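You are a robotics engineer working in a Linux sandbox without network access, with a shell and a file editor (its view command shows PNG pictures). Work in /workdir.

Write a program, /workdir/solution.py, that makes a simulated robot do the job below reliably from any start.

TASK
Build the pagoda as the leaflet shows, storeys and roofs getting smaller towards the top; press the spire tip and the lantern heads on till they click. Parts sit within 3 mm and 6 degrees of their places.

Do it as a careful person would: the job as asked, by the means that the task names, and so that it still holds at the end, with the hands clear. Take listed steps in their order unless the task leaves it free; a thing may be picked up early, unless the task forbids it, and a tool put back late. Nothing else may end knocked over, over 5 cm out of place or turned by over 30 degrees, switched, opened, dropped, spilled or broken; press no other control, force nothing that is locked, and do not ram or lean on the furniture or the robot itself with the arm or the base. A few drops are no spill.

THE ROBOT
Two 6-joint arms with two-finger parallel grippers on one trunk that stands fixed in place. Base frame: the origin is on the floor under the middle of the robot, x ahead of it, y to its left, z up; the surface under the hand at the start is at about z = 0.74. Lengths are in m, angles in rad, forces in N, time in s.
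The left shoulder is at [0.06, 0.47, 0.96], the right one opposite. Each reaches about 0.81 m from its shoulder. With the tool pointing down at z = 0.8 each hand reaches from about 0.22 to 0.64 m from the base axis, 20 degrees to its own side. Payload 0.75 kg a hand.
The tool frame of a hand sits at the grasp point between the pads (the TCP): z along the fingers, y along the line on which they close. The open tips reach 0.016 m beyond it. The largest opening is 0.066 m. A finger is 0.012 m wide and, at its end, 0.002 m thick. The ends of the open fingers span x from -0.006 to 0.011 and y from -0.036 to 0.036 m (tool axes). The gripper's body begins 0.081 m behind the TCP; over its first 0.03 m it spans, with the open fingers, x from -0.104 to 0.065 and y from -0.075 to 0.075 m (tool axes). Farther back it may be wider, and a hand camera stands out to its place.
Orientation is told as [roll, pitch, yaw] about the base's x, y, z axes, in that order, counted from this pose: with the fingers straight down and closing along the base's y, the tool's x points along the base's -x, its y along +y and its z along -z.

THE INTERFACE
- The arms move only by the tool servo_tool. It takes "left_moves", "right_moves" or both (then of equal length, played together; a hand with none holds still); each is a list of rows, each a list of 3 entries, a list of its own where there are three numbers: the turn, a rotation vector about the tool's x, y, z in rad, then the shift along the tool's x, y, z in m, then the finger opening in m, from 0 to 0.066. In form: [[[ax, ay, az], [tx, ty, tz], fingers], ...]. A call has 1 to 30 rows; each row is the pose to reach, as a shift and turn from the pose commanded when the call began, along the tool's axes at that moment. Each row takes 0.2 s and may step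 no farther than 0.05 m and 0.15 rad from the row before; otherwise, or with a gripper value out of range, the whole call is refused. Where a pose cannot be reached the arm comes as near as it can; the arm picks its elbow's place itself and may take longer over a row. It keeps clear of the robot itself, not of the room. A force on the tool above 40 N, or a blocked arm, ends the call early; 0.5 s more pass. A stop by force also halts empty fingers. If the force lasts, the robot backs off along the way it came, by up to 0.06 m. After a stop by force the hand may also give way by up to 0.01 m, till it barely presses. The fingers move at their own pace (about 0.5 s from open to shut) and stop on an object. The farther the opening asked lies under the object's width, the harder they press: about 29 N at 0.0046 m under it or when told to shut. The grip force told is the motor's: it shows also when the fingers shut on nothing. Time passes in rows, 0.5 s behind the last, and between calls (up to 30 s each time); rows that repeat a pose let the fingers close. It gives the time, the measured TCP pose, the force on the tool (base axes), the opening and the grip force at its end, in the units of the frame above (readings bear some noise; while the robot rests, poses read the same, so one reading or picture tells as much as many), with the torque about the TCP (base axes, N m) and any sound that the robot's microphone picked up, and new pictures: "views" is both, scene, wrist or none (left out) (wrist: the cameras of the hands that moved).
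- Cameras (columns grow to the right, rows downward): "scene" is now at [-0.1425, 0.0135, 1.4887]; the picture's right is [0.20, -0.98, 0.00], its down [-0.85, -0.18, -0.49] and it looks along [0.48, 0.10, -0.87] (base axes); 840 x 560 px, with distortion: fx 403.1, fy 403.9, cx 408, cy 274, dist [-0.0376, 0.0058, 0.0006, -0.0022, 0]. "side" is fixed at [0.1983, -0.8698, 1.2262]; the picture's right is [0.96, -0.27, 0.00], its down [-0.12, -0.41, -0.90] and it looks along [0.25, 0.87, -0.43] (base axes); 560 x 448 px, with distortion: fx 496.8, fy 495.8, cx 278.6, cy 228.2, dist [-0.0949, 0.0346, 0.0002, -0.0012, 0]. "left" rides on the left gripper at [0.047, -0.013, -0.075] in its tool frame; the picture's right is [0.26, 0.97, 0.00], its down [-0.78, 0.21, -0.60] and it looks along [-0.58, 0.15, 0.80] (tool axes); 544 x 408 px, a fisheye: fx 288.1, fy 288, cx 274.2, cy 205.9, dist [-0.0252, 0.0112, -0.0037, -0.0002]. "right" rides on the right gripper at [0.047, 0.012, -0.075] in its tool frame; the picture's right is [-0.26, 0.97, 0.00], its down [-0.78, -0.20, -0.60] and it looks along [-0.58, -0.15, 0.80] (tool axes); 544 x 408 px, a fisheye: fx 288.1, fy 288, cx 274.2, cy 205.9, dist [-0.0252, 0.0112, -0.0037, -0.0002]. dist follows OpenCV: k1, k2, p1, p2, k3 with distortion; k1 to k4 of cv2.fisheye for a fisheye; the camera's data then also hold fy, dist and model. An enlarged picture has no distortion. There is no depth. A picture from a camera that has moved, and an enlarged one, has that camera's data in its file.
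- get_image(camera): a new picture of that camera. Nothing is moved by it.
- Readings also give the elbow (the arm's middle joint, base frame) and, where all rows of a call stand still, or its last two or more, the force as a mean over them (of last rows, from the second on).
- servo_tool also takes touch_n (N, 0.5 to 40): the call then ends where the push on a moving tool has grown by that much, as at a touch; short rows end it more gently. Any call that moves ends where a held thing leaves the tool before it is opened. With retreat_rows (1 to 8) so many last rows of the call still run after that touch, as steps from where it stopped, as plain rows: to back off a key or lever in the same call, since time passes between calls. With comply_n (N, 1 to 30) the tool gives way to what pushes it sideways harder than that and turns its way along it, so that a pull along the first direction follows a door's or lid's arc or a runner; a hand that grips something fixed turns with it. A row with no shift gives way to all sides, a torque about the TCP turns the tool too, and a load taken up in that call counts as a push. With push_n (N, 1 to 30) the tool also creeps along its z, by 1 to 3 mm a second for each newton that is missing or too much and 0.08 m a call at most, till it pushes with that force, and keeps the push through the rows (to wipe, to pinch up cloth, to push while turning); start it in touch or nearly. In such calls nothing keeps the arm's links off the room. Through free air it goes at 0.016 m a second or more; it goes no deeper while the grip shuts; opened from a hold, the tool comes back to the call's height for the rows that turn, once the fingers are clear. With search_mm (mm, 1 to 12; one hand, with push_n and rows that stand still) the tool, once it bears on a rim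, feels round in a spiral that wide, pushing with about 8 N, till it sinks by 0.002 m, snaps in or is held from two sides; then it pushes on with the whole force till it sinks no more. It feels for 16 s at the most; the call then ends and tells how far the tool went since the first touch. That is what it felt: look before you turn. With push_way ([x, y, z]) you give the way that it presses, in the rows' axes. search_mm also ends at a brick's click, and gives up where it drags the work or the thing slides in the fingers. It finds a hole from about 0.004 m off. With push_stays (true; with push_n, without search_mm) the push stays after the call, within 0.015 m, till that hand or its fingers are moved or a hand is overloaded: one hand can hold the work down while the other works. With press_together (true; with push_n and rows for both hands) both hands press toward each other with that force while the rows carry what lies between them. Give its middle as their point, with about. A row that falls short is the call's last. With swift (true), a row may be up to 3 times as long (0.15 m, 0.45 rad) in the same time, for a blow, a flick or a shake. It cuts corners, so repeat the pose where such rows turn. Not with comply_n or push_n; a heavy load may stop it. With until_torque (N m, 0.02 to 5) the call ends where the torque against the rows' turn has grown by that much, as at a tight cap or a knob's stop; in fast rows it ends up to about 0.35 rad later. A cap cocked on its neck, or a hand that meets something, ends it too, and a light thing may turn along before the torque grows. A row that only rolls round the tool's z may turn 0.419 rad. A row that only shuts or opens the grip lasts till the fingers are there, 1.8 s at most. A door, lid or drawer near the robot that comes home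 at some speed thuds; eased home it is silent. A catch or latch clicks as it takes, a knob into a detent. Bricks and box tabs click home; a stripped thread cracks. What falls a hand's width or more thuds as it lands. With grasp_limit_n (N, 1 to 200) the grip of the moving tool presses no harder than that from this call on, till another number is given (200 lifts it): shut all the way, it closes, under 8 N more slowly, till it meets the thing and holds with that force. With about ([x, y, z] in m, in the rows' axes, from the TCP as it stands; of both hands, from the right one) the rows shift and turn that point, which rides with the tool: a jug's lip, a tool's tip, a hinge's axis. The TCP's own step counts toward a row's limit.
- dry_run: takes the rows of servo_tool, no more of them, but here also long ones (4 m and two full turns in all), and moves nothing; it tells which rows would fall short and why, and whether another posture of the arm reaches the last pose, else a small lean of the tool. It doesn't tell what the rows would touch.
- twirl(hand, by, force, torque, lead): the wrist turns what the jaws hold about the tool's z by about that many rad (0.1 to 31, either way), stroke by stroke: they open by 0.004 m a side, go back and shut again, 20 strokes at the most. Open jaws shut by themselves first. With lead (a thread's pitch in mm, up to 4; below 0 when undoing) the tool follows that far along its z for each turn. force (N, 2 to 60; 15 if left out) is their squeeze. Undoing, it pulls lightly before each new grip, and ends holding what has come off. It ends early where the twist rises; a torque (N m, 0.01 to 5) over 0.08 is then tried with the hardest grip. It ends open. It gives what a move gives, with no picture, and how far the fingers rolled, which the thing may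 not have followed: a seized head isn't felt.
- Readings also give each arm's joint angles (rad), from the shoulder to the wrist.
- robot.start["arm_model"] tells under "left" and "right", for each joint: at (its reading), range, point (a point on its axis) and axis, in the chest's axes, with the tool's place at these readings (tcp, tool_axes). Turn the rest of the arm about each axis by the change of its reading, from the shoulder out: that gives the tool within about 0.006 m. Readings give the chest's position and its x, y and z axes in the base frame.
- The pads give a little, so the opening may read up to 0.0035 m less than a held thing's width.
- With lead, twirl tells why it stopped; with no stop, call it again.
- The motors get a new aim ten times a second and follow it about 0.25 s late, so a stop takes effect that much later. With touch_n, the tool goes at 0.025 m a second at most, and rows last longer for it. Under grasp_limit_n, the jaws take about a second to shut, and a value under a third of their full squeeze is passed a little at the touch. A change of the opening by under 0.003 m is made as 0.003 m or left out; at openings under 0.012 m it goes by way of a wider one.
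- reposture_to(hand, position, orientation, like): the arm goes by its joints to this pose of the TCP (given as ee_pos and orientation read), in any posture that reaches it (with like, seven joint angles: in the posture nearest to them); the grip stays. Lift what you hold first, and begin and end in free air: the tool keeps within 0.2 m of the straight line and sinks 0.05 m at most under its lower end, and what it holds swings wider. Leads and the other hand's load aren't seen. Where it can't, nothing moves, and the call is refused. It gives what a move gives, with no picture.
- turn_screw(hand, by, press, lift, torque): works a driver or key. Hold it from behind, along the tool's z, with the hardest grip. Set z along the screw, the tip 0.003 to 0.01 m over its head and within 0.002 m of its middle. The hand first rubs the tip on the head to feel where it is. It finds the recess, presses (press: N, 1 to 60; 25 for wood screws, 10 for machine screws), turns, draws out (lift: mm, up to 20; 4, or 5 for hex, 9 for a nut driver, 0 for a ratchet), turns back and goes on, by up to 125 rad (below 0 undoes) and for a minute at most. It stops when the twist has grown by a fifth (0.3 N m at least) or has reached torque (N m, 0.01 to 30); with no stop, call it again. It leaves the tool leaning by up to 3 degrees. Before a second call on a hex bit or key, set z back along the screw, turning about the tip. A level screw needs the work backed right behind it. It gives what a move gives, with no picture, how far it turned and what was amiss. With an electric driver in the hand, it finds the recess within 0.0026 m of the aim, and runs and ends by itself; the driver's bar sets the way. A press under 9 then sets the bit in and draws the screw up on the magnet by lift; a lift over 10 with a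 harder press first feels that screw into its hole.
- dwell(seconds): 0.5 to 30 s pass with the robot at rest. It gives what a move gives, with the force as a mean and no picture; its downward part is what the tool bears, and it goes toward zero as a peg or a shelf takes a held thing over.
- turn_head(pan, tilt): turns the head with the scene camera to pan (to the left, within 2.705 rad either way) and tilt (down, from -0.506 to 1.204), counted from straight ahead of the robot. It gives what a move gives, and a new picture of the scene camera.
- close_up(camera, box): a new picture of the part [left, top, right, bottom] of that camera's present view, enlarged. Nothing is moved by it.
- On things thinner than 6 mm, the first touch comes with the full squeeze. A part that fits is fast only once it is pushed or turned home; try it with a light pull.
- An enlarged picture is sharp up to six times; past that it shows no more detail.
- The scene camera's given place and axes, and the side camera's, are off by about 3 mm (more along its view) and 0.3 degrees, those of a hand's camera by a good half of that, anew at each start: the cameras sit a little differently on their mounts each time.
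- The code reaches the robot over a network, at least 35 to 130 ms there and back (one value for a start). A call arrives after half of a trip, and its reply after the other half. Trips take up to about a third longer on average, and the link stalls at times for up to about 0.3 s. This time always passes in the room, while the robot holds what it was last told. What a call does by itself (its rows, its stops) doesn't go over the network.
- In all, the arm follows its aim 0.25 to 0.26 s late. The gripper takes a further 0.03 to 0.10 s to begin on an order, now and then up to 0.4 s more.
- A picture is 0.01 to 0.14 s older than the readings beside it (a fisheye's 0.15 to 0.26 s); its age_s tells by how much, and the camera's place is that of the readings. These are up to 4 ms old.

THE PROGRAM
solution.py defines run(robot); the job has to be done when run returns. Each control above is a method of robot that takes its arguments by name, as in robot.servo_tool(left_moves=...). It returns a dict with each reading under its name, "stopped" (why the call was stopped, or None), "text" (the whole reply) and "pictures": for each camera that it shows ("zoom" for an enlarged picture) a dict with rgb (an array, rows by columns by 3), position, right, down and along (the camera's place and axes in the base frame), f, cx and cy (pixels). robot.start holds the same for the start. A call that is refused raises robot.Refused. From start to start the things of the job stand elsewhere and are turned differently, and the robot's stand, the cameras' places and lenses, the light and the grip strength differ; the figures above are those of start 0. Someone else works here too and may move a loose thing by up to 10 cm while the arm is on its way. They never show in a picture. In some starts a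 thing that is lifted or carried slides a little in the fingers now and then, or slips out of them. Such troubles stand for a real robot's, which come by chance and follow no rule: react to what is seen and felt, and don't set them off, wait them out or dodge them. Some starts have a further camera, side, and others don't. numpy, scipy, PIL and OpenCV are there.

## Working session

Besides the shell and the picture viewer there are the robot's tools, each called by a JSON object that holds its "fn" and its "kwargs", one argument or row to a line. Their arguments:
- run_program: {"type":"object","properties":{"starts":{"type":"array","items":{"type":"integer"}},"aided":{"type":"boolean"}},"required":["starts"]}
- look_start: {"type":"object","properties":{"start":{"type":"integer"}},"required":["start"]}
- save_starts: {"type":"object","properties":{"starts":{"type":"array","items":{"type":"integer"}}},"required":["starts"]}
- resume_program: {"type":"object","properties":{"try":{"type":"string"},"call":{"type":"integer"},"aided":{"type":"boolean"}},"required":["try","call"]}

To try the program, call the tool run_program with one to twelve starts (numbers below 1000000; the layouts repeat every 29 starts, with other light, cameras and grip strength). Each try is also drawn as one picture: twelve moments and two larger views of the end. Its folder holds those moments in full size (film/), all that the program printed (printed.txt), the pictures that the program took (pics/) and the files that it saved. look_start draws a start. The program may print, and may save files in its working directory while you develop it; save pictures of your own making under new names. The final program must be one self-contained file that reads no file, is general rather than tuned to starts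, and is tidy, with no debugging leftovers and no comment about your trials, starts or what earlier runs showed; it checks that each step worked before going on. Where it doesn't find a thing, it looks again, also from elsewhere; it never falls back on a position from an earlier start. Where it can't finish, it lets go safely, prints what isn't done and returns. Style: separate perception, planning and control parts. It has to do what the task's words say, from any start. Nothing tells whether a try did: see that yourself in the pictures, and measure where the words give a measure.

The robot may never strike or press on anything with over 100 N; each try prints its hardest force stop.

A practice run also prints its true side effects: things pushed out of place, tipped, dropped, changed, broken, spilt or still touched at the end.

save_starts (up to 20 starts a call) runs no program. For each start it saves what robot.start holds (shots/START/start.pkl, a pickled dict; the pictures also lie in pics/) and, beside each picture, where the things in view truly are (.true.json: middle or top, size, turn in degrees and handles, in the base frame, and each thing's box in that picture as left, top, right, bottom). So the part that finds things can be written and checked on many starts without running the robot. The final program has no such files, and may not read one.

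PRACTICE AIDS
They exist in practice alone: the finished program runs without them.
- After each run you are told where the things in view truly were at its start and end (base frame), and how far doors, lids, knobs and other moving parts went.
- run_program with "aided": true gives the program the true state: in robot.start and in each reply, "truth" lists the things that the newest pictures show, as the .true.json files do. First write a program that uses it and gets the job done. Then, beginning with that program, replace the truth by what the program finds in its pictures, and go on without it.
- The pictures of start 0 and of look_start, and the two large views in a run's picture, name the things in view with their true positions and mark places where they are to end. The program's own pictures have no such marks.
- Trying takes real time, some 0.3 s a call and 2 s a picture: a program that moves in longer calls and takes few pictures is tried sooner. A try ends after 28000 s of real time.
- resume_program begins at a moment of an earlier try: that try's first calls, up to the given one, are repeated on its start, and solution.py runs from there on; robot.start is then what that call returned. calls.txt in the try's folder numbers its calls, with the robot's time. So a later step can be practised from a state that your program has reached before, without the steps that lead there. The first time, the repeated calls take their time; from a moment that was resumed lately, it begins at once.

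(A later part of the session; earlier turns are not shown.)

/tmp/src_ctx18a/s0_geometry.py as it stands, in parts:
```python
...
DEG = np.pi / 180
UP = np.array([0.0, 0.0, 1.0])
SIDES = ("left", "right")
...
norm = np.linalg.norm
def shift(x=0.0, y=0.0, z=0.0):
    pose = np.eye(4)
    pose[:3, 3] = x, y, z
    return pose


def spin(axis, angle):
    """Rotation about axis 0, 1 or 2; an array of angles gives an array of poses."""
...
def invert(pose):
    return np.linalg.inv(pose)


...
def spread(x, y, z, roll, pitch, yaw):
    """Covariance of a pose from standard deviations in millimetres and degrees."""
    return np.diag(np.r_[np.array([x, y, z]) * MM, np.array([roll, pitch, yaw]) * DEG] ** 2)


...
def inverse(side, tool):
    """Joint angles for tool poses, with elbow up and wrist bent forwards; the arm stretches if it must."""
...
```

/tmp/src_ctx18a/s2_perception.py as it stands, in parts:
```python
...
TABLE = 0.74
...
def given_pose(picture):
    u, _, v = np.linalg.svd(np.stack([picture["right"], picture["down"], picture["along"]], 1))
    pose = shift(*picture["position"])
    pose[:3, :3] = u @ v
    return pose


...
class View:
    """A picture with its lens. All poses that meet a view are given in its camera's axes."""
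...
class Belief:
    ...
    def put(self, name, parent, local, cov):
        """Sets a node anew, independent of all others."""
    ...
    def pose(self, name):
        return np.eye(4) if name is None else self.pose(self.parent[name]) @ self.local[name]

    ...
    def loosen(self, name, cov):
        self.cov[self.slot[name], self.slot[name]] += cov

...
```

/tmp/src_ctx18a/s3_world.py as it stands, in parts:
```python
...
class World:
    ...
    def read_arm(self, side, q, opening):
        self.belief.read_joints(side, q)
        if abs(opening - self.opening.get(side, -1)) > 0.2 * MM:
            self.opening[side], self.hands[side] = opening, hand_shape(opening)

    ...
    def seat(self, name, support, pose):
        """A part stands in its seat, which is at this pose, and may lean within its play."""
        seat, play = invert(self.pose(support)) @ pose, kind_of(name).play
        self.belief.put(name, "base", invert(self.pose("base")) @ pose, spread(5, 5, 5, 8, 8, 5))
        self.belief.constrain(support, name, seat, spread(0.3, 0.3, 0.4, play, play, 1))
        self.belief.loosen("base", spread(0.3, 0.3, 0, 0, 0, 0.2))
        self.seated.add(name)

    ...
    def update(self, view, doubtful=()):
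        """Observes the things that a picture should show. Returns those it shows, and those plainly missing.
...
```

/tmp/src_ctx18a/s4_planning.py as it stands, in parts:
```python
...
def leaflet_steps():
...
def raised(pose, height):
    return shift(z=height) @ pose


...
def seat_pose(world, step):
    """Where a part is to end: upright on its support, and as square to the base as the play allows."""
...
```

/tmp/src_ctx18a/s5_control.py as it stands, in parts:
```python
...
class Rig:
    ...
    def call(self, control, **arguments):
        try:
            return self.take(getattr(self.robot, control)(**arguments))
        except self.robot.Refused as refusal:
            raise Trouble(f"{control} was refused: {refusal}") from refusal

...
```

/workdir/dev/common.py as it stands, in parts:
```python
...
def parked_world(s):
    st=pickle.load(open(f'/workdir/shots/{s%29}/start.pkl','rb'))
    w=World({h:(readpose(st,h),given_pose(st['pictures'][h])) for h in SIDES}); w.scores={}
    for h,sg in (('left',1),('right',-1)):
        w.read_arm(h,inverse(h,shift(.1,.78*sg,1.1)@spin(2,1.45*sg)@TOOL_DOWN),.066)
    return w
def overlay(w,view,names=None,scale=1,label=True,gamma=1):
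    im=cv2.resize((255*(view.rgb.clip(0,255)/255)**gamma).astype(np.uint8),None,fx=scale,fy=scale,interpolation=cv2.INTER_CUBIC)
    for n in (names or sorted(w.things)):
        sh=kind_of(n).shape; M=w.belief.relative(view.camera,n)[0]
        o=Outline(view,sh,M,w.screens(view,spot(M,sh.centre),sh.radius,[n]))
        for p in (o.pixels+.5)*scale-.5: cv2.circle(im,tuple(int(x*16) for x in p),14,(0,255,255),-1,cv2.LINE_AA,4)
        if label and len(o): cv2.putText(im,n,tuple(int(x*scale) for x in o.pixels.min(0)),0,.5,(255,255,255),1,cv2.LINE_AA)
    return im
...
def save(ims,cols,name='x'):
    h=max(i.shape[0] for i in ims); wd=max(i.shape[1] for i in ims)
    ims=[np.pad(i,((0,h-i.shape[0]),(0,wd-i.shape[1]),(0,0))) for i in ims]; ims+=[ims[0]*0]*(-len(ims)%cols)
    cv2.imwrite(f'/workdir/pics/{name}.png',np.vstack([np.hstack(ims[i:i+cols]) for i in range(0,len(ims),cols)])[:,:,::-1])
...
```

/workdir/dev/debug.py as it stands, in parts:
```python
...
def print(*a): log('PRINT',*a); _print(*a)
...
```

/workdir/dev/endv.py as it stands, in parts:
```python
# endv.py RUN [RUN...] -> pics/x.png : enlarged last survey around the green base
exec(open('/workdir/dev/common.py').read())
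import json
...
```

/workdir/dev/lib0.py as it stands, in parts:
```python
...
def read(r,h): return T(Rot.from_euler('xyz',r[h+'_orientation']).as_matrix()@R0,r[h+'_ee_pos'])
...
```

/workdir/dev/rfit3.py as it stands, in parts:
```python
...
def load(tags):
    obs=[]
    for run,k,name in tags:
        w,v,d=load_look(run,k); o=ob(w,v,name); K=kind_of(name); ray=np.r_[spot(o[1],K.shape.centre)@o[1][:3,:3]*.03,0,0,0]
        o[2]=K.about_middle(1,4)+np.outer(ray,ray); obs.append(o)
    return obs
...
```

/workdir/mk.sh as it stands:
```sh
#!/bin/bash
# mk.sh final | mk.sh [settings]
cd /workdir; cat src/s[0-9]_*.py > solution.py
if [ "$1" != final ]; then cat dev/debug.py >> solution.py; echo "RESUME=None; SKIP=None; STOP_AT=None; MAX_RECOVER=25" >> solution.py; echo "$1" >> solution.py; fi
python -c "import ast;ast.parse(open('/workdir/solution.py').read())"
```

```bash
cd /workdir && sed -n 300,312p src/s1_*.py && cat > dev/meas.py <<'EOF'
# meas.py RUN bx by yaw N call... : pose of post N and head N relative to the base in the hand pictures of a final run
exec(open('/workdir/dev/common.py').read())
import json
run=sys.argv[1]; bx,by,yaw=map(float,sys.argv[2:5]); N=sys.argv[5]
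def pic(n):
    f=glob.glob(f'/workdir/runs/{run}/pics/{n:03d}_*.json')
    if not f: return None,None
    d=json.load(open(f[0])); d['rgb']=cv2.imread(f[0][:-4]+'png')[:,:,::-1].copy(); return f[0].split('_')[-1][:-5],d
steps={s.part:s for s in leaflet_steps()}; ims=[]
for n in map(int,sys.argv[6:]):
    side,d=pic(n); w=parked_world(0)
    tool=given_pose(d)@invert(w.belief.local[side]); w.read_arm(side,inverse(side,tool),.02)
    w.belief.put('base',None,shift(bx,by,TABLE)@spin(2,yaw*DEG),spread(1,1,.1,.05,.05,1)); w.things={'base'}
    for p in ('stairs','post 1','post 2','head '+N):
        w.things.add(p); w.seat(p,steps[p].support,seat_pose(w,steps[p]))
    w.seated-={'post '+N,'head '+N}
    for p in ('post '+N,'head '+N): w.belief.loosen(p,spread(1,1,2,4,4,1))
    v=View(side,d); seen=w.update(v,doubtful=['post '+N,'head '+N])[0]; ims.append(overlay(w,v,label=False))
    z,dz=pic(n+1)
    if z!='zoom': z,dz=pic(n+2)
    if z=='zoom':
        vz=View(side,dz); w.update(vz,doubtful=['post '+N,'head '+N]); ims.append(overlay(w,vz,label=False,scale=408/vz.size[1]))
    out=f'{n} {sorted(seen)}'
    for p,z0 in (('post '+N,0),('head '+N,.03)):
        M=invert(w.pose('base')@shift(*steps['post '+N].seat+z0*UP))@w.pose(p)
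        out+=f'\n    {p}: {np.round(M[:3,3]*1e3,1)} lean {np.round(np.degrees(M[:2,2]),1)}'
    print(out)
save(ims[-8:],4)
EOF
OMP_NUM_THREADS=1 python dev/meas.py 047_start320 0.517 0.076 97 1 262 305 308 344 361 410 427 481 498 548 590 607 642 659 684 701 743 768 854
```

```text
                   np.vstack([grips((19, 21), 3.5, quarter) for quarter in (1, 3)]
                             + [grips((11,), 0, quarter, (-90, -75, -60, -45, 45, 60, 75, 90)) for quarter in (0, 2)]),
                   (*spin(0, np.array([0, -90, 90, 157.4]) * DEG), LYING, invert(LYING)), narrowing=0.008),
    "post": Kind(Shape().lathe((6, 0), (6, 30)).lathe((3.5, 30), (3.5, 37.5), (2.5, 39), rims=(0, 2)),
                 ("stone",), ROUND, 0.012, np.vstack([grips((24,), 5), grips((23,), 2.5)]), (UPRIGHT, LYING),
                 play=2.2, faintest=0.28),
    "head": Kind(Shape().lathe((10.5, 0), (10.5, 11.5), rims=(0,)).circle(10.6, 4.6).circle(10.6, 8.6)
                 .circle(3.5, 0).circle(3.6, 0).lathe((12.45, 11.45), (12.45, 13), (3, 19), (2, 23)), ("stone", "gold"),
                 ROUND, 0.025, grips((8, 10, 12), 5), (UPRIGHT, spin(1, 80 * DEG), spin(1, 136 * DEG)), knob=19),
    "spire": Kind(Shape().lathe((2.8, 0), (4, 2), (4, 60), (2.8, 62), rims=(0, 3)), ("gold",), ROUND,
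                  0.008, np.vstack([grips((28, 50), 6), shallow_grips((14, 36, 50), 2.6)]), (UPRIGHT, LYING),
                  wobble=1.5, play=1.4, reversible=True, slender=True),
    "ring": Kind(Shape().lathe((11.5, 0), (11.5, 12)).circle(4.45, 0).circle(4.45, 12).circle(11.7, 4.5)
262 ['head 1', 'post 1']
    post 1: [ 0.1  0.1 -0.1] lean [-0.4  1.2]
    head 1: [1.1 3.  3.3] lean [-3.9  0.2]
305 ['base', 'head 1', 'post 1', 'post 2', 'stairs']
    post 1: [ 0.6 -0.1 -0.4] lean [-0.9 -2.1]
    head 1: [ 0.1 -0.7  4.5] lean [0.6 0.4]
308 ['base', 'head 1', 'post 1']
    post 1: [0.5 0.4 0. ] lean [0.8 1.3]
    head 1: [0.3 0.4 0.2] lean [0.9 0.6]
344 ['base', 'head 1', 'post 1']
    post 1: [ 0.4  0.1 -0.8] lean [-2.9 -0.8]
    head 1: [-3.  -2.1  3.6] lean [-2.5 -0. ]
361 ['base', 'head 1', 'stairs']
    post 1: [-0.1 -0.1  0.1] lean [-3.1 -2.7]
    head 1: [-3.2 -3.4  2.7] lean [-4.1  0.8]
410 ['base', 'head 1', 'stairs']
    post 1: [-0.  -0.1  0.2] lean [-0.5 -1.2]
    head 1: [-0.6 -1.6  4.2] lean [0.3 1.7]
427 ['base', 'head 1', 'post 1', 'stairs']
    post 1: [ 0.2 -0.3  0.6] lean [-5.4 -1.8]
    head 1: [-3.5 -2.1  4.7] lean [1.6 0.8]
481 ['base', 'head 1', 'post 1', 'stairs']
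    post 1: [ 1.3 -1.4 -1.2] lean [-10.3   1.5]
    head 1: [-7.7 -4.7  3.7] lean [-15.6   3.7]
498 ['base', 'head 1']
    post 1: [ 1.   0.2 -0.6] lean [ 5.  -0.9]
    head 1: [-7.9 -3.2  6. ] lean [-15.9   3.5]
548 ['base', 'head 1', 'stairs']
    post 1: [ 0.6  1.1 -0.6] lean [ 2.7 14.4]
    head 1: [7.6 7.6 4.4] lean [11.3  8.6]
590 ['base', 'head 1', 'stairs']
    post 1: [0.1 0.1 0.1] lean [3.6 3.8]
    head 1: [3.  3.3 1. ] lean [12.1  9.9]
607 ['base', 'head 1', 'stairs']
    post 1: [0.  0.1 0. ] lean [3.1 3.5]
    head 1: [2.3 3.  0.6] lean [11.6 10.2]
642 ['base', 'head 1', 'stairs']
    post 1: [-0. -0.  0.] lean [0.2 0.3]
    head 1: [-0.4 -0.3  1.1] lean [4.6 5.5]
659 ['base', 'head 1', 'post 1']
    post 1: [ 0.4  0.4 -0.1] lean [2.2 2.7]
    head 1: [ 0.6  0.9 -2.4] lean [5. 5.]
684 ['base', 'head 1', 'post 1']
    post 1: [ 0.4  0.3 -0. ] lean [1.5 2.2]
    head 1: [ 0.   0.5 -0.6] lean [-3.7  0.2]
701 ['base', 'head 1']
    post 1: [-0.1 -0.1  0.1] lean [-3.2 -1.6]
    head 1: [-3.3 -2.   1.8] lean [-4.4  0.1]
743 ['base', 'head 1', 'post 1', 'stairs']
    post 1: [ 0.4 -0.2  0.1] lean [-6.1  0.4]
    head 1: [-3.9 -1.1  0.8] lean [-2.2  1.6]
768 ['base', 'head 1', 'post 1', 'stairs']
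    post 1: [ 0.1 -0.1  0. ] lean [-0.2  1.1]
    head 1: [-0.4 -0.1  1. ] lean [4.3 3.6]
854 ['base', 'head 1', 'post 1', 'stairs']
    post 1: [ 0.1  0.3 -1.5] lean [3.7 0.3]
    head 1: [0.1 0.1 0.7] lean [1.6 1.9]
```

View /workdir/pics/x.png

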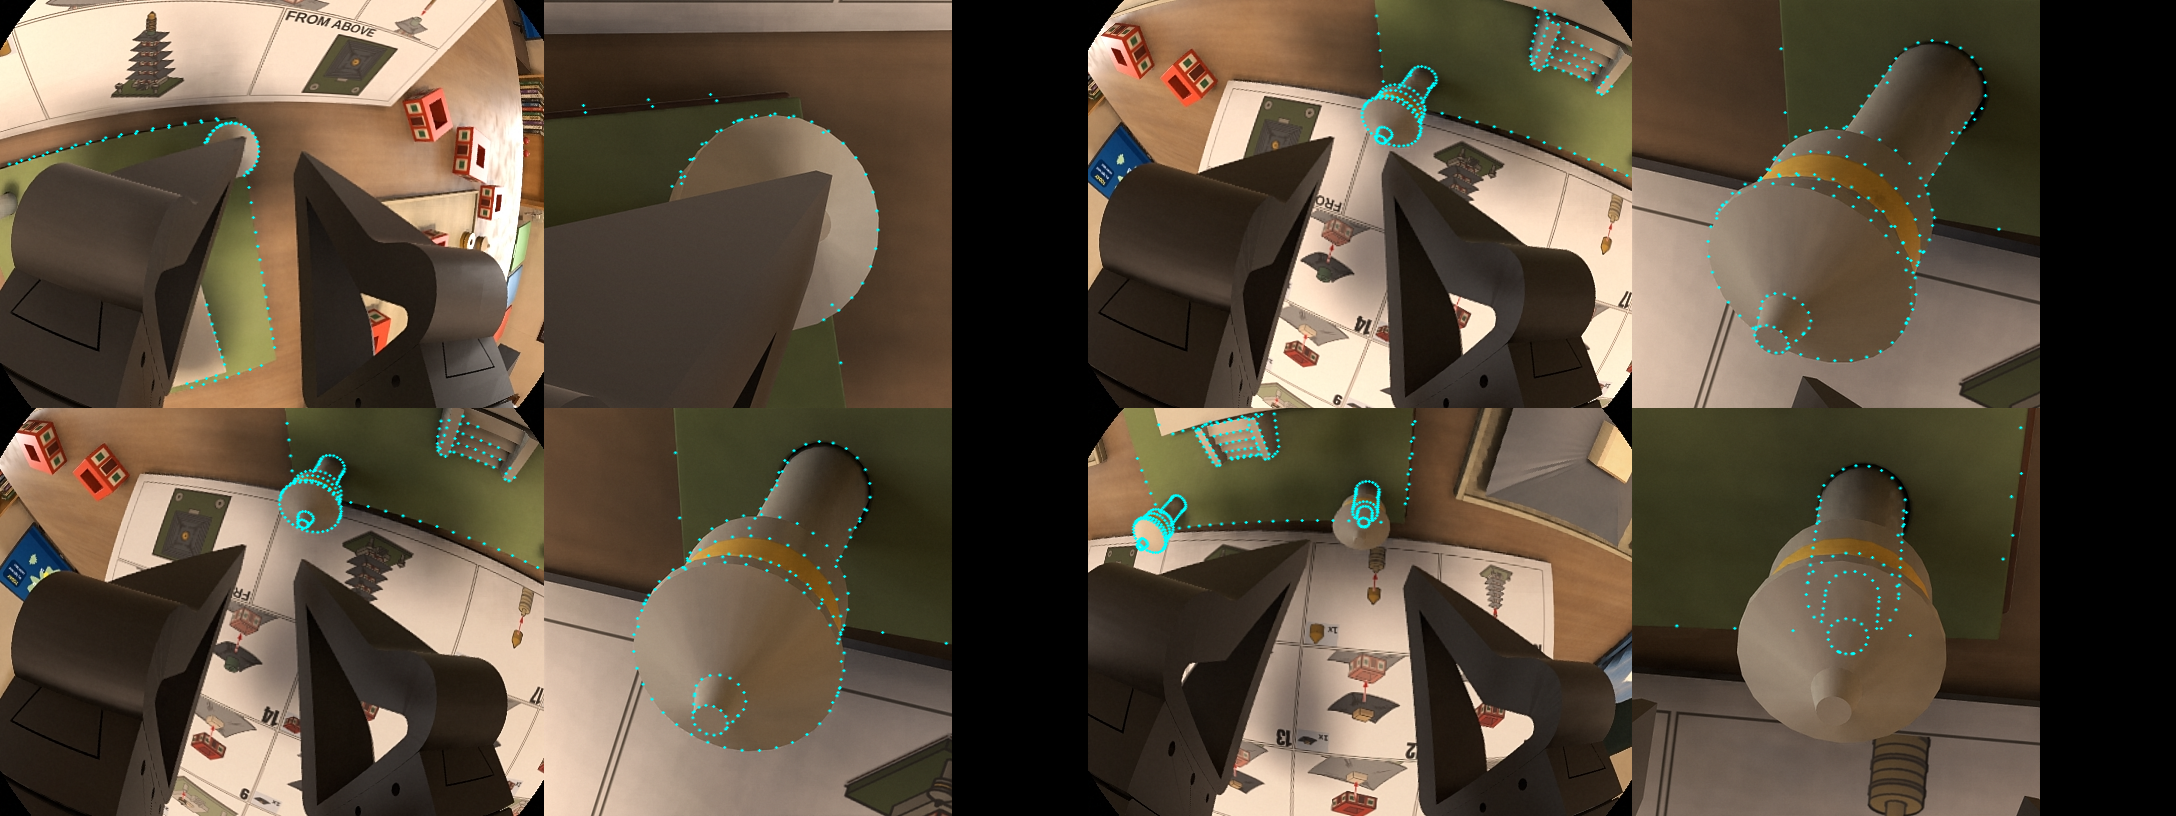

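```bash
cd /workdir && cat dev/debug.py | cut -c1-260; cat dev/lg.sh
```

```text
# ---------------- dev hooks ----------------
import pickle, time, os, traceback, copy
np.seterr(all='ignore'); np.set_printoptions(precision=2,suppress=True,linewidth=200)
LOG=open('log.txt','w'); T0=time.time(); N=[0]; LOOK=[0]; TRUTH=[None]; CALLS=[]; MATCH={}; NOBS=[0]
def log(*a):
    LOG.write(f'[{N[0]:4d} {time.time()-T0:5.0f}] '+' '.join(str(x) for x in a)+'\n'); LOG.flush()
_print=print
def print(*a): log('PRINT',*a); _print(*a)
def wrap(cls,name):
    def deco(f):
        old=getattr(cls,name); setattr(cls,name,lambda self,*a,**k:f(old,self,*a,**k))
    return deco
TN={'pagoda base':'base','stone stairs':'stairs','spire':'spire','spire ring':'ring'}
for i,o in enumerate('first second third fourth fifth'.split()): TN[o+' storey']=f'storey {i+1}'; TN[o+' roof']=f'roof {i+1}'
@wrap(Rig,'call')
def _(old,s,control,**k):
    N[0]+=1; t=time.time(); r=old(s,control,**k)
    if r.get('truth'): TRUTH[0]=r['truth']
    if control in('servo_tool','reposture_to'):
        side=k.get('hand') or ('left' if 'left_moves' in k else 'right')
        CALLS.append(dict(n=N[0],side=side,rows=len(k.get(side+'_moves',[])),q=s.world.belief.readings[side].copy(),F=r[side+'_ft_force'],Fm=r.get(side+'_mean force'),w=r[side+'_grip_width'],t=r['time'],dt=time.time()-t))
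        s.reply=r
    extra=[l for l in r['text'].split('\n') if not l.strip().startswith(('time','left_','right_','chest','head pan','left joints','right joints','truth','stops so far')) and len(l)<400 and control in('servo_tool','reposture_to') and l.strip()]
    if r['stopped'] or extra: log('REPLY',r['stopped'],extra)
    return r
@wrap(Arm,'send')
def _(old,s,*a,**k):
    try: old(s,*a,**k)
    finally: CALLS[-1].update(aim=s.aim.copy(),back=s.backwards.copy())
@wrap(Arm,'set_aim')
def _(old,s,*a,**k):
    try: old(s,*a,**k)
    finally: CALLS[-1].update(aim=s.aim.copy(),back=s.backwards.copy())
def overlay(w,view,scale):
    im=cv2.resize(view.rgb.clip(0,255).astype(np.uint8),None,fx=scale,fy=scale,interpolation=cv2.INTER_CUBIC)
    for n in sorted(w.things):
        for p in (w.outline(view,n).pixels+.5)*scale-.5: cv2.circle(im,tuple(int(x*16) for x in p),14,(0,255,255) if MATCH.get(n) else (255,0,255),-1,cv2.LINE_AA,4)
    return im
@wrap(World,'observe')
def _(old,s,view,name,*a,**k):
    NOBS[0]+=1
    before=s.belief.relative(view.camera,name)[0]; m=old(s,view,name,*a,**k); MATCH[name]=m
    if m: m.moved=norm(spot(m.pose,kind_of(name).shape.centre)-spot(before,kind_of(name).shape.centre))*1e3
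    return m
def snapshot(w): return copy.deepcopy((w.belief.__dict__,w.things,w.table,w.opening,w.last_seen_from))
@wrap(World,'update')
def _(old,s,view,*a,**k):
    MATCH.clear(); NOBS[0]=0; LOOK[0]+=1; pre=snapshot(s); t=time.process_time(); r=old(s,view,*a,**k)
    log(f'  look{LOOK[0]} {view.camera} f{view.focal[0]:.0f} {time.process_time()-t:.1f}s x{NOBS[0]//max(1,len(MATCH))}:',', '.join(f'{n} {m.support:.2f}/{m.count}/{m.moved:.1f}/s{m.surprise:.0f}' if m else n+' NO' for n,m in MATCH.items()),'MISSING' if r[1] e
    v=copy.copy(view); v._grain={}; v.image=v.glare=None; v.rgb=cv2.imencode('.png',view.rgb.clip(0,255).round().astype(np.uint8))[1]
    pickle.dump(dict(view=v.__dict__,pre=pre,post=snapshot(s),truth=TRUTH[0],n=N[0],args=(a,k),seated=set(s.seated)),open(f'look{LOOK[0]}.pkl','wb'))
    return r
def truth_error(w,name):
    c=spot(w.pose(name),kind_of(name).shape.centre); ts=[t for t in TRUTH[0] or () if TN.get(t['name'])==(name if not name.startswith('ring') else 'ring')]
    if not ts: return None
    t=min(ts,key=lambda t:norm(c-t['centre'])); M=w.pose(name); f=kind_of(name).folds
    return short(np.r_[(c-t['centre'])*1e3,0 if f==ROUND else (np.degrees(np.arctan2(M[1,0],M[0,0]))-t['yaw']+180/f)%(360/f)-180/f]),t['tilt']
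def desc(h):
    T=h.pose@h.grip; return f'{h.side} {(T[:3,3]*1e3).round()} lean{np.degrees(np.arccos(np.clip(-T[2,2],-1,1))):.0f} o{h.opening*1e3:.0f} q{inverse(h.side,T)}'
def dump_state(s):
    pickle.dump((snapshot(s.world),{h:(a.aim,a.grip,a.lags,a.backwards) for h,a in s.arms.items()},{c:dict(v.__dict__,rgb=None,image=None,glare=None,_grain={}) for c,v in s.rig.views.items()},(s.failures,s.rig.clicked,s.waiting,s.world.seated,s.tried)),open(f'
@wrap(Builder,'press_home')
def _(old,s,step):
    log('PRESS',step.part); dump_state(s); old(s,step)
@wrap(Builder,'straighten')
def _(old,s,step,hold):
    log('STRAIGHTEN',step.part,desc(hold)); dump_state(s); old(s,step,hold)
@wrap(Builder,'push_on')
def _(old,s,arm,step,*a):
    r=old(s,arm,step,*a); log('  push_on',r>.003,'pin in part',short(spot(invert(s.world.pose(step.part)),mouth(s.world,step))*1e3),'tilt %.0f'%np.degrees(s.misfit(step)[2])); return r
@wrap(Builder,'search')
def _(old,s,step):
    log('SEARCH',step.part); dump_state(s); old(s,step)
_way_out=way_out
def way_out(w,side):
    r=_way_out(w,side)
    if len(r)>1: log('  WAY OUT',*[short((x-w.pose(side+' hand'))[:3,3]*1e3,0) for x in r])
    return r
@wrap(Builder,'judge')
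def _(old,s,step):
    log('  seat',step.part,short(untwist(invert(seat_pose(s.world,step))@s.world.pose(step.part))[:3]*1e3),'tilt %.1f'%np.degrees(np.arccos(min(1,s.world.pose(step.part)[2,2]))),'truth err',truth_error(s.world,step.part))
    old(s,step)
for nm in ('pick','put_down','mount'):
    def f(old,s,x,hold,*a,nm=nm):
        name=getattr(x,'part',getattr(x,'name',x)); log(nm.upper(),name,desc(hold),'MAKESHIFT skew %.0f'%(x.skew/DEG) if getattr(x,'makeshift',0) else ''); dump_state(s)
        old(s,x,hold,*a)
    wrap(Builder,nm)(f)
U=np.array([1e3]*3+[1/DEG]*3)
def short(v,d=1): return '['+' '.join(f'{x:.{d}f}' for x in v)+']'
@wrap(Arm,'approach')
def _(old,s,goal,point,*a):
    tr=[]; st=s.step
    def step(*a): st(*a); tr.append(s.error(goal,point)*U)
    s.step=step
    try: old(s,goal,point,*a)
    finally: del s.step; log('  approach up',*[short(t[:3]) for t in tr if abs(t[2])<4.5],'n',len(tr),'tilt',short(tr[-1][3:]) if tr else '')
@wrap(Arm,'lower')
def _(old,s,goal,point,*a,**k):
    tr=[]; st=s.set_aim
    def step(*a): st(*a); tr.append(short(s.error(goal,point)[:3]*1e3)+str(round(s.rig.reply[s.side+'_ft_force'][2])))
    s.set_aim=step
    try: h=old(s,goal,point,*a,**k)
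    finally: del s.set_aim; log('  lower',*tr,'tilt',short((s.error(goal,point)*U)[3:]))
    return h
@wrap(World,'grasp')
def _(old,s,side,name,grip):
    g=s.pose(name)@grip; T=s.pose(side+' hand'); log('  grasp w%.1f'%((s.opening[side]-kind_of(name).width)*1e3),short(untwist(invert(g@shift(*PINCH))@T@shift(*PINCH))*U)); old(s,side,name,grip)
@wrap(Arm,'press')
def _(old,s,goal,point,*b):
    tr=[]; st=s.set_aim
    def send(*a,**k): st(*a,**k); tr.append(short(-s.error(goal,point)[:3]*1e3)+str(round(s.force))+'*'*(s.rig.task in s.rig.clicked)+('w%.0f'%(s.world.opening[s.side]*1e3) if not s.world.held(s.side) else ''))
    s.set_aim=send
    try: old(s,goal,point,*b)
    finally: del s.set_aim; log('  press y%.0f x%.0f'%tuple(np.degrees(np.arcsin(s.tool[2,:2]))),short(s.reading,2),*tr)
@wrap(World,'reconsider')
def _(old,s,view,name,*a):
    before=s.pose(name); t=time.process_time(); r=old(s,view,name,*a)
    if r: log('  RECONSIDERED',name,view.camera,short(spot(s.pose(name),kind_of(name).shape.centre)*1e3,0),'tilt %.0f -> %.0f'%tuple(np.degrees(np.arccos(np.clip([before[2,2],s.pose(name)[2,2]],-1,1)))),'%.2f'%(MATCH[name].support if MATCH.get(name) else 0))
    return r
@wrap(World,'enter')
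def _(old,s,view,name,*a):
    old(s,view,name,*a); m=MATCH.get(name)
    if N[0]>13 or not m or m.support<.65 or (s.pose(name)[2,2]<.99 and name!='tip'): log('  ENTER',name,view.camera,short(spot(s.pose(name),kind_of(name).shape.centre)*1e3,0),'tilt %.0f'%np.degrees(np.arccos(np.clip(s.pose(name)[2,2],-1,1))),'%.2f'%(m.support 
@wrap(Builder,'survey')
def _(old,s,*a,**k):
    t=time.process_time(); old(s,*a,**k); log('SURVEY missing',[n for n in EVERYTHING if n not in s.world.things],f'{time.process_time()-t:.0f}s')
RECOVERS=[0]
@wrap(Builder,'recover')
def _(old,s,*a,**k):
    RECOVERS[0]+=1; log('RECOVER'); dump_state(s)
    if RECOVERS[0]>MAX_RECOVER: raise SystemError('too many recoveries')
    old(s,*a,**k)
def restore(b,path):
    snap,arms,views,*more=pickle.load(open(path,'rb')); w=b.world
    if more: b.failures,b.rig.clicked,b.waiting,w.seated,b.tried=(*more[0],set())[:5]; b.failures=Counter(b.failures)
    w.belief.__dict__,w.things,w.table,op,w.last_seen_from=snap
    b.rig.take(b.rig.robot.start)
    for h,a in b.arms.items(): a.aim,a.grip,a.lags,a.backwards=arms[h]
    for c,d in views.items(): v=View.__new__(View); v.__dict__=d; v.glare=np.zeros((4,4),np.uint8); b.rig.views[c]=v
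def run(robot):
    try:
        global RESUME
        if isinstance(RESUME,list):
            RESUME=min(RESUME,key=lambda p:sum(norm(pickle.load(open(p,'rb'))[0][0]['readings'][h]-inverse(h,read_pose(robot.start,h))) for h in SIDES)); log('RESUME',RESUME)
        if RESUME: robot.start['pictures']=pickle.load(open('/workdir/shots/0/start.pkl','rb'))['pictures']
        b=Builder(robot)
        if RESUME: restore(b,RESUME); b.begin=lambda:None; N[0]=int(RESUME.split('state')[-1][:-4])
        if SKIP: b.steps=[x for x in b.steps if not x.part.startswith(SKIP)]
        if STOP_AT: b.steps=b.steps[:[s.part for s in b.steps].index(STOP_AT)+1]
        globals().get('SETUP',lambda b:0)(b)
        b.build(); b.finish()
    except BaseException: print(traceback.format_exc()[-900:])
    pickle.dump(CALLS,open('calls.pkl','wb')); print(f'calls {N[0]} looks {LOOK[0]} real {time.time()-T0:.0f}s cpu {time.process_time():.0f}s')
#!/bin/bash
# lg.sh run [width] [regex]
grep -v -e "look[0-9]* " -e "REPLY None ..stops so" /workdir/runs/$1/log.txt | grep -E "${3:-.}" | cut -c1-${2:-300}
```

```bash
cd /workdir && python - <<'EOF'
import json,glob,numpy as np
for s in range(29):
    f=glob.glob(f'shots/{s}/pics/*scene*.true.json') or glob.glob(f'shots/{s}/*scene*.true.json')
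    d=json.load(open(f[0])); d=d if isinstance(d,list) else d.get('things',d)
    b=[t for t in d if t['name']=='pagoda base']
    if not b: print(s,'?'); continue
    b=b[0]; c=np.array(b.get('centre',b.get('middle'))); yaw=np.radians(b.get('yaw',b.get('turn',0)))
    R=np.array([[np.cos(yaw),-np.sin(yaw)],[np.sin(yaw),np.cos(yaw)]])
    ds=[min(np.linalg.norm(c[:2]+R@[x,-.068]-[.06,y]) for y in (.47,-.47)) for x in (-.062,.062)]
    print(s,c[:2].round(2),round(np.degrees(yaw)),np.round(ds,2),end=' | ')
EOF
./mk.sh "STOP_AT='head 2'"
```

```text
0 [0.4  0.02] 69 [0.56 0.6 ] | 1 [0.42 0.08] 98 [0.62 0.53] | 2 [0.42 0.1 ] -88 [0.42 0.52] | 3 [0.4  0.12] 10 [0.52 0.58] | 4 [0.44 0.13] -1 [0.52 0.6 ] | 5 [0.45 0.11] -92 [0.44 0.53] | 6 [0.42 0.12] -84 [0.41 0.51] | 7 [0.37 0.18] -94 [0.33 0.42] | 8 [0.38 0.26] -85 [0.29 0.38] | 9 [0.44 0.11] 86 [0.62 0.55] | 10 [0.37 0.18] -105 [0.34 0.41] | 11 [0.41 0.09] 79 [0.61 0.55] | 12 [0.41 0.24] -90 [0.33 0.4 ] | 13 [0.46 0.01] -96 [0.52 0.53] | 14 [0.46 0.19] -82 [0.4  0.49] | 15 [0.45 0.33] -86 [0.33 0.39] | 16 [0.52 0.09] -91 [0.5  0.59] | 17 [0.37 0.26] -93 [0.29 0.37] | 18 [0.41 0.11] -83 [0.41 0.52] | 19 [0.44 0.11] -96 [0.44 0.52] | 20 [0.47 0.06] -175 [0.58 0.49] | 21 [0.46 0.12] 90 [0.62 0.55] | 22 [0.44 0.16] -92 [0.39 0.48] | 23 [0.38 0.06] -85 [0.44 0.53] | 24 [0.4  0.16] -83 [0.37 0.47] | 25 [0.46 0.22] -95 [0.38 0.44] | 26 [0.46 0.17] -90 [0.41 0.49] | 27 [0.42 0.06] -95 [0.45 0.54] | 28 [0.5  0.06] 177 [0.61 0.51] | 
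```

{"fn": "run_program", "kwargs": {
  "starts": [320,328,330]
}}

```text
start 320: the program ran to its end; ended at 574 s after 360 calls; force stops 0; side effects: none; picture: runs/048_start320/film.png
truly, at the start (base frame, m): pagoda base middle [0.421, 0.079, 0.76], turned 98.0 degrees; stone stairs middle [0.286, -0.109, 0.761], turned -36.0 degrees; first storey middle [0.599, -0.284, 0.752], turned -102.0 degrees; first roof middle [0.507, 0.262, 0.762], turned -90.0 degrees; second storey middle [0.425, -0.1, 0.758], turned -90.0 degrees; second roof middle [0.368, 0.258, 0.762], turned -90.0 degrees; third storey middle [0.536, -0.363, 0.752], turned 178.0 degrees; third roof middle [0.518, 0.397, 0.762], turned -3.0 degrees; fourth storey middle [0.635, -0.183, 0.752], turned 26.0 degrees; fourth roof middle [0.293, 0.408, 0.762], turned -90.0 degrees; fifth storey middle [0.5, -0.185, 0.758], turned -90.0 degrees; fifth roof middle [0.403, 0.408, 0.765], turned -90.0 degrees; spire middle [0.425, -0.275, 0.777], turned -90.0 degrees; spire ring middle [0.35, -0.1, 0.752], turned -90.0 degrees; spire ring middle [0.361, -0.146, 0.752], turned -141.0 degrees; spire ring middle [0.491, -0.289, 0.752], turned -3.0 degrees
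truly, at the end (base frame, m): pagoda base middle [0.421, 0.079, 0.76], turned 98.0 degrees; stone stairs middle [0.451, 0.083, 0.761], turned 98.0 degrees; first storey middle [0.599, -0.284, 0.752], turned -102.0 degrees; first roof middle [0.507, 0.262, 0.762], turned -90.0 degrees; second storey middle [0.425, -0.1, 0.758], turned -90.0 degrees; second roof middle [0.368, 0.258, 0.762], turned -90.0 degrees; third storey middle [0.536, -0.363, 0.752], turned 178.0 degrees; third roof middle [0.518, 0.397, 0.762], turned -3.0 degrees; fourth storey middle [0.635, -0.183, 0.752], turned 26.0 degrees; fourth roof middle [0.293, 0.408, 0.762], turned -90.0 degrees; fifth storey middle [0.5, -0.185, 0.758], turned -90.0 degrees; fifth roof middle [0.403, 0.408, 0.765], turned -90.0 degrees; spire middle [0.425, -0.275, 0.777], turned -90.0 degrees; spire ring middle [0.35, -0.1, 0.752], turned -90.0 degrees; spire ring middle [0.361, -0.146, 0.752], turned -141.0 degrees; spire ring middle [0.491, -0.289, 0.752], turned -3.0 degrees
The pagoda is built.
calls 360 looks 63 real 630s cpu 104s

start 328: the program ran to its end; ended at 555 s after 316 calls; force stops 0; side effects: none; picture: runs/048_start328/film.png
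truly, at the start (base frame, m): pagoda base middle [0.439, 0.107, 0.76], turned 86.0 degrees; stone stairs middle [0.35, -0.07, 0.761], turned 123.0 degrees; first storey middle [0.542, -0.134, 0.758], turned 86.0 degrees; first roof middle [0.566, 0.315, 0.762], turned -84.0 degrees; second storey middle [0.57, -0.314, 0.752], turned 179.0 degrees; second roof middle [0.428, 0.296, 0.762], turned -84.0 degrees; third storey middle [0.475, -0.135, 0.758], turned -90.0 degrees; third roof middle [0.729, 0.453, 0.756], turned 159.0 degrees; fourth storey middle [0.55, -0.05, 0.758], turned -90.0 degrees; fourth roof middle [0.381, 0.531, 0.757], turned -54.0 degrees; fifth storey middle [0.649, -0.167, 0.752], turned -162.0 degrees; fifth roof middle [0.518, 0.459, 0.765], turned -127.0 degrees; spire middle [0.475, -0.225, 0.777], turned -90.0 degrees; spire ring middle [0.304, -0.077, 0.752], turned 5.0 degrees; spire ring middle [0.415, -0.12, 0.752], turned -28.0 degrees; spire ring middle [0.422, -0.217, 0.752], turned -25.0 degrees
truly, at the end (base frame, m): pagoda base middle [0.493, 0.114, 0.76], turned 85.0 degrees; stone stairs middle [0.524, 0.111, 0.761], turned 85.0 degrees; first storey middle [0.542, -0.134, 0.758], turned 85.0 degrees; first roof middle [0.566, 0.315, 0.762], turned -84.0 degrees; second storey middle [0.57, -0.314, 0.752], turned 179.0 degrees; second roof middle [0.428, 0.296, 0.762], turned -84.0 degrees; third storey middle [0.475, -0.135, 0.758], turned -90.0 degrees; third roof middle [0.729, 0.453, 0.756], turned 159.0 degrees; fourth storey middle [0.55, -0.05, 0.758], turned -90.0 degrees; fourth roof middle [0.381, 0.531, 0.757], turned -54.0 degrees; fifth storey middle [0.649, -0.167, 0.752], turned -162.0 degrees;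 fifth roof middle [0.518, 0.459, 0.765], turned -127.0 degrees; spire middle [0.475, -0.225, 0.777], turned -90.0 degrees; spire ring middle [0.304, -0.077, 0.752], turned 5.0 degrees; spire ring middle [0.415, -0.12, 0.752], turned -28.0 degrees; spire ring middle [0.422, -0.217, 0.752], turned -25.0 degrees
Trouble: the base isn't as it was.
The pagoda is built.
calls 316 looks 54 real 602s cpu 123s

start 330: the program ran to its end; ended at 526 s after 328 calls; force stops 0; side effects: none; picture: runs/048_start330/film.png
truly, at the start (base frame, m): pagoda base middle [0.413, 0.086, 0.76], turned 79.0 degrees; stone stairs middle [0.356, -0.114, 0.761], turned -7.0 degrees; first storey middle [0.55, -0.27, 0.758], turned -90.0 degrees; first roof middle [0.568, 0.28, 0.762], turned -89.0 degrees; second storey middle [0.475, -0.1, 0.758], turned -90.0 degrees; second roof middle [0.429, 0.273, 0.762], turned -89.0 degrees; third storey middle [0.475, -0.185, 0.758], turned -90.0 degrees; third roof middle [0.599, 0.421, 0.762], turned 17.0 degrees; fourth storey middle [0.676, -0.213, 0.752], turned 69.0 degrees; fourth roof middle [0.358, 0.435, 0.762], turned 160.0 degrees; fifth storey middle [0.551, -0.138, 0.758], turned -89.0 degrees; fifth roof middle [0.461, 0.424, 0.765], turned -89.0 degrees; spire middle [0.475, -0.275, 0.777], turned -90.0 degrees; spire ring middle [0.4, -0.1, 0.752], turned -90.0 degrees; spire ring middle [0.384, -0.162, 0.752], turned 166.0 degrees; spire ring middle [0.487, -0.346, 0.746], turned 122.0 degrees
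truly, at the end (base frame, m): pagoda base middle [0.413, 0.086, 0.76], turned 79.0 degrees; stone stairs middle [0.443, 0.08, 0.761], turned 79.0 degrees; first storey middle [0.55, -0.27, 0.758], turned -90.0 degrees; first roof middle [0.568, 0.28, 0.762], turned -89.0 degrees; second storey middle [0.475, -0.1, 0.758], turned -90.0 degrees; second roof middle [0.429, 0.273, 0.762], turned -89.0 degrees; third storey middle [0.475, -0.185, 0.758], turned -90.0 degrees; third roof middle [0.599, 0.421, 0.762], turned 17.0 degrees; fourth storey middle [0.676, -0.213, 0.752], turned 69.0 degrees; fourth roof middle [0.358, 0.435, 0.762], turned 160.0 degrees; fifth storey middle [0.551, -0.138, 0.758], turned -89.0 degrees; fifth roof middle [0.461, 0.424, 0.765], turned -89.0 degrees; spire middle [0.475, -0.275, 0.777], turned -90.0 degrees; spire ring middle [0.4, -0.1, 0.752], turned -90.0 degrees; spire ring middle [0.384, -0.162, 0.752], turned 166.0 degrees; spire ring middle [0.487, -0.346, 0.746], turned 122.0 degrees
Trouble: the head 2 isn't as it was.
The pagoda is built.
calls 328 looks 53 real 581s cpu 104s
```

```bash
cd /workdir && for r in 328 320 330; do echo == $r; bash dev/lg.sh 048_start$r 900 "PRESS|press|seat head|push_on|PRINT"; done; sed -n 285,312p runs/047_start320/calls.txt | tr '\n' ';'
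```

```text
== 328
[  51   164] PRINT Trouble: the base isn't as it was.
[ 226   453]   press y29 x1 [-0.82 0.99 0.93 0.43 0.85 2.20] [-2.3 2.5 -0.5]9* [-1.5 2.2 -0.7]10* [-0.3 0.6 -0.9]10* [0.1 0.5 -1.2]12* [0.4 0.5 -1.2]16* [0.4 0.3 -1.2]16* [-0.1 0.4 -1.4]17* [-0.2 0.4 -1.1]11* [0.4 0.2 -0.8]5*
[ 226   453]   push_on True pin in part [0.4 -0.2 8.8] tilt 1
[ 231   461]   seat head 1 [0.0 0.1 0.9] tilt 0.4 truth err None
[ 301   580]   press y-15 x0 [-0.58 0.85 1.14 0.16 0.91 -0.55] [-2.4 1.5 -1.5]10* [-2.1 1.2 -1.7]12* [-0.8 0.9 -2.0]11* [-0.7 0.6 -2.2]12* [-0.7 0.3 -2.2]14* [-0.7 -0.0 -2.2]15* [0.3 -1.0 -2.2]15* [0.0 -0.8 -2.0]8* [-0.1 -0.7 -1.8]5*
[ 301   580]   push_on True pin in part [0.8 -0.1 9.8] tilt 0
[ 306   588]   seat head 2 [0.0 0.2 0.5] tilt 0.2 truth err None
[ 316   602] PRINT The pagoda is built.
[ 316   602] PRINT calls 316 looks 54 real 602s cpu 123s
== 320
[ 225   413]   press y30 x-0 [-0.68 0.89 1.12 -0.46 0.81 -2.06] [-0.2 0.4 5.8]11 [0.2 0.3 5.2]13 [-0.4 0.4 5.1]14 [0.1 0.3 5.0]13 [0.1 0.1 4.9]9 [0.4 -0.3 5.1]7
[ 235   427]   press y30 x-0 [-0.68 0.89 1.12 -0.46 0.82 -2.06] [-0.1 -0.4 5.0]9 [-0.7 0.2 5.0]10 [0.1 0.2 4.6]13 [0.1 0.2 4.6]16 [0.1 0.2 4.5]15 [-0.0 0.3 4.4]18 [-0.0 0.3 4.4]18 [-0.1 0.2 4.4]13 [0.2 -0.2 4.4]6
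[ 245   440]   press y31 x1 [-0.68 0.90 1.12 -0.47 0.80 -2.06] [0.2 -0.3 4.3]11 [0.2 -0.0 4.2]14 [0.2 0.6 4.3]15 [-0.1 0.7 4.1]18 [-0.8 1.1 2.6]21 [-0.8 1.3 2.3]20 [-1.5 1.7 -2.1]19* [-1.3 0.8 -2.1]12* [-0.9 -0.1 -2.1]8*
[ 245   440]   push_on True pin in part [-0.4 -0.2 10.3] tilt 1
[ 250   448]   seat head 1 [-0.3 -0.1 0.9] tilt 0.7 truth err None
[ 314   567]   press y0 x-0 [-0.67 0.82 1.16 0.05 1.18 0.81] [0.6 -0.6 5.2]7 [-0.3 0.4 4.9]10 [-0.3 0.2 3.8]11 [-0.5 0.3 2.8]14 [-0.5 0.4 2.8]14 [-0.6 0.4 2.8]13 [-0.2 0.1 2.7]10 [0.2 -0.1 2.7]8
[ 315   569]   push_on True pin in part [-0.2 -0.1 5.1] tilt 0
[ 320   579]   seat head 2 [-0.3 -0.5 4.3] tilt 0.8 truth err None
[ 320   579] PRESS head 2
[ 345   610]   press y0 x0 [-0.66 0.80 1.18 0.04 1.19 -1.29] [-0.2 -0.3 5.8]1w6 [0.6 0.3 5.7]5w6 [-0.8 1.6 5.8]6w6 [0.1 0.7 5.8]4w6 [0.5 0.4 5.6]8w6 [-0.1 -0.1 4.7]9w6 [-1.4 0.9 2.6]10*w6 [-2.3 1.6 1.4]12*w6 [-0.6 0.2 1.4]12*w6 [0.9 -1.1 1.2]15*w6 [0.0 -0.2 1.1]15*w6 [0.0 -0.2 1.1]14*w6 [0.2 0.4 1.0]16*w6 [-0.1 0.5 1.0]12*w6 [-0.7 -0.1 1.4]8*w7
[ 350   617]   seat head 2 [0.0 0.0 0.7] tilt 0.4 truth err None
[ 360   630] PRINT The pagoda is built.
[ 360   630] PRINT calls 360 looks 63 real 630s cpu 104s
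== 330
[ 174   332]   press y15 x-0 [-0.78 0.98 0.87 -0.18 1.12 -2.29] [-0.1 -0.1 6.0]10 [-0.7 0.9 6.0]14 [-0.0 0.1 5.3]13 [0.1 -0.0 5.2]14 [0.1 -0.0 5.1]10 [-0.0 -0.5 5.2]5
[ 184   345]   press y15 x-0 [-0.78 0.98 0.87 -0.18 1.11 -2.29] [-0.2 -0.3 5.2]9 [-0.1 -0.2 5.1]12 [-0.1 0.1 5.1]14 [-0.8 0.6 4.9]15 [-0.4 0.9 3.8]17 [-0.5 1.3 3.6]17 [-0.4 1.3 3.6]17 [0.7 0.1 3.4]12 [-0.2 -0.1 3.5]6
[ 185   347]   push_on True pin in part [-0.8 -0.1 4.1] tilt 3
[ 190   356]   seat head 1 [-0.0 0.1 5.6] tilt 3.4 truth err None
[ 190   356] PRESS head 1
[ 218   387]   press y-16 x-1 [-0.84 0.92 0.95 -0.01 1.02 0.06] [-0.2 2.3 5.7]0w6 [1.5 0.1 6.3]-1w6 [1.5 -0.3 6.4]-1w6 [-0.8 0.8 6.2]0w6 [0.1 -0.8 6.3]2w6 [-0.8 -0.2 6.1]4w6 [-1.1 0.1 6.0]6w6 [0.1 0.3 5.7]11w7 [-0.3 1.1 5.5]12w7 [-0.6 0.9 5.4]15w7 [-0.8 1.6 5.1]18w7 [-0.8 1.5 5.1]18w7 [0.9 -0.2 4.8]18w7 [-0.7 1.1 0.2]18*w7 [-0.7 1.1 0.1]18*w7 [-0.2 0.3 0.0]19*w7 [-0.9 0.7 0.0]12*w7 [0.1 -0.6 0.4]8*w7
[ 223   395]   seat head 1 [-0.1 0.1 0.6] tilt 1.3 truth err None
[ 256   471] PRINT Trouble: the head 2 isn't as it was.
[ 313   561]   press y15 x1 [-0.57 0.76 1.32 -0.26 0.94 -2.03] [1.5 -0.7 6.0]7 [0.4 -0.1 6.0]8 [0.4 -0.0 5.3]9 [-0.6 0.9 4.4]11 [-1.0 1.6 -0.2]14* [-1.0 1.7 -0.2]11* [-1.0 1.6 -0.2]13* [-0.2 1.2 -0.5]11* [0.3 0.4 -0.8]16* [0.3 0.4 -0.8]16* [0.3 0.5 -0.8]16* [0.2 0.1 -0.7]11* [0.1 -0.6 -0.5]5*
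[ 313   561]   push_on True pin in part [-0.4 0.4 8.5] tilt 1
[ 318   568]   seat head 2 [0.1 0.4 1.1] tilt 0.4 truth err None
[ 328   581] PRINT The pagoda is built.
[ 328   581] PRINT calls 328 looks 53 real 581s cpu 104s
285 526.4 s reposture_to;286 527.5 s reposture_to;287 528.3 s reposture_to;288 529.2 s reposture_to;289 530.0 s reposture_to;290 530.9 s reposture_to;291 531.7 s reposture_to;292 532.6 s reposture_to;293 533.5 s reposture_to;294 534.3 s reposture_to;295 535.1 s reposture_to;296 536.0 s reposture_to;297 536.8 s reposture_to;298 537.7 s reposture_to;299 538.5 s reposture_to;300 539.4 s reposture_to;301 540.2 s reposture_to;302 541.1 s reposture_to;303 542.0 s reposture_to;304 542.9 s reposture_to;305 543.8 s reposture_to;306 545.5 s servo_tool;307 547.7 s servo_tool;308 547.8 s get_image;309 548.5 s close_up;310 551.1 s reposture_to;311 556.7 s servo_tool;312 562.1 s servo_tool;
```

```bash
cd /workdir && grep -E "get_image|close_up" runs/047_start320/calls.txt | awk '$1>225 && $1<480' | awk '{printf "%s:%s:%s ", $1,$2,substr($4,1,1)}'; python - <<'EOF'
import json
for n in ('248_left','262_left','265_left','280_left','305_left','308_left','344_left','361_left','410_left','427_left','481_left'):
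    d=json.load(open(f'/workdir/runs/047_start320/pics/{n}.json')); print(n,d['position'],d['along'])
EOF
```

```text
229:468.9:g 230:469.7:c 232:471.9:g 233:472.6:c 247:484.7:g 248:485.3:c 267:501.2:c 271:508.3:g 272:509.0:c 274:513.9:g 275:514.5:c 308:547.8:g 309:548.5:c 315:564.5:c 316:564.7:c 317:564.8:c 318:565.0:c 319:565.1:c 320:565.3:c 324:584.0:g 325:584.8:c 372:630.5:g 373:631.3:c 379:647.8:c 380:647.9:c 381:648.0:c 382:648.2:c 383:648.4:c 384:648.5:c 388:662.7:g 389:664.7:c 440:713.8:g 441:715.8:c 447:731.8:c 448:731.9:c 449:732.1:c 450:732.2:c 451:732.4:c 452:732.6:c 456:748.3:g 457:749.0:c 248_left [0.3548, 0.6068, 0.7961] [0.1174, -0.9789, -0.1672]
262_left [0.4965, 0.0449, 0.8435] [0.9512, -0.2604, -0.166]
265_left [0.499, 0.0483, 0.8334] [0.9527, -0.2573, -0.1622]
280_left [0.4987, 0.0457, 0.8277] [0.9517, -0.2669, -0.1516]
305_left [0.4771, 0.0573, 0.8476] [0.9537, -0.2593, -0.1526]
308_left [0.5152, 0.0715, 0.8697] [0.8058, -0.4932, -0.3278]
344_left [0.5156, 0.0688, 0.8659] [0.8073, -0.5023, -0.3096]
361_left [0.596, 0.0628, 0.9112] [-0.1721, -0.5719, -0.8021]
410_left [0.598, 0.0725, 0.9114] [-0.1965, -0.5774, -0.7924]
427_left [0.5068, 0.0544, 0.8647] [0.855, -0.357, -0.3762]
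481_left [0.5004, 0.0384, 0.872] [0.8504, -0.388, -0.3552]
```

```bash
cd /workdir && cat > dev/fresh.py <<'EOF'
STOP_AT='head 1'
_run=run
def run(robot):
    r=robot.dwell(seconds=0.5)
    r['pictures']={h:robot.get_image(camera=h)['pictures'][h] for h in SIDES}
    robot.start=r
    _run(robot)
def SETUP(b):
    old=b.survey; w=b.world; st={s.part:s for s in leaflet_steps()}
    def survey():
        del b.survey
        for p in ('stairs','post 1','post 2','head 1'):
            w.things.add(p); w.seat(p,st[p].support,raised(seat_pose(w,st[p]),.0045*(p=='head 1'))); b.tried.add(p)
        w.seated.discard('head 1')
        old()
    b.survey=survey
EOF
./mk.sh "$(cat dev/fresh.py)"
```

```text
(no output)
```

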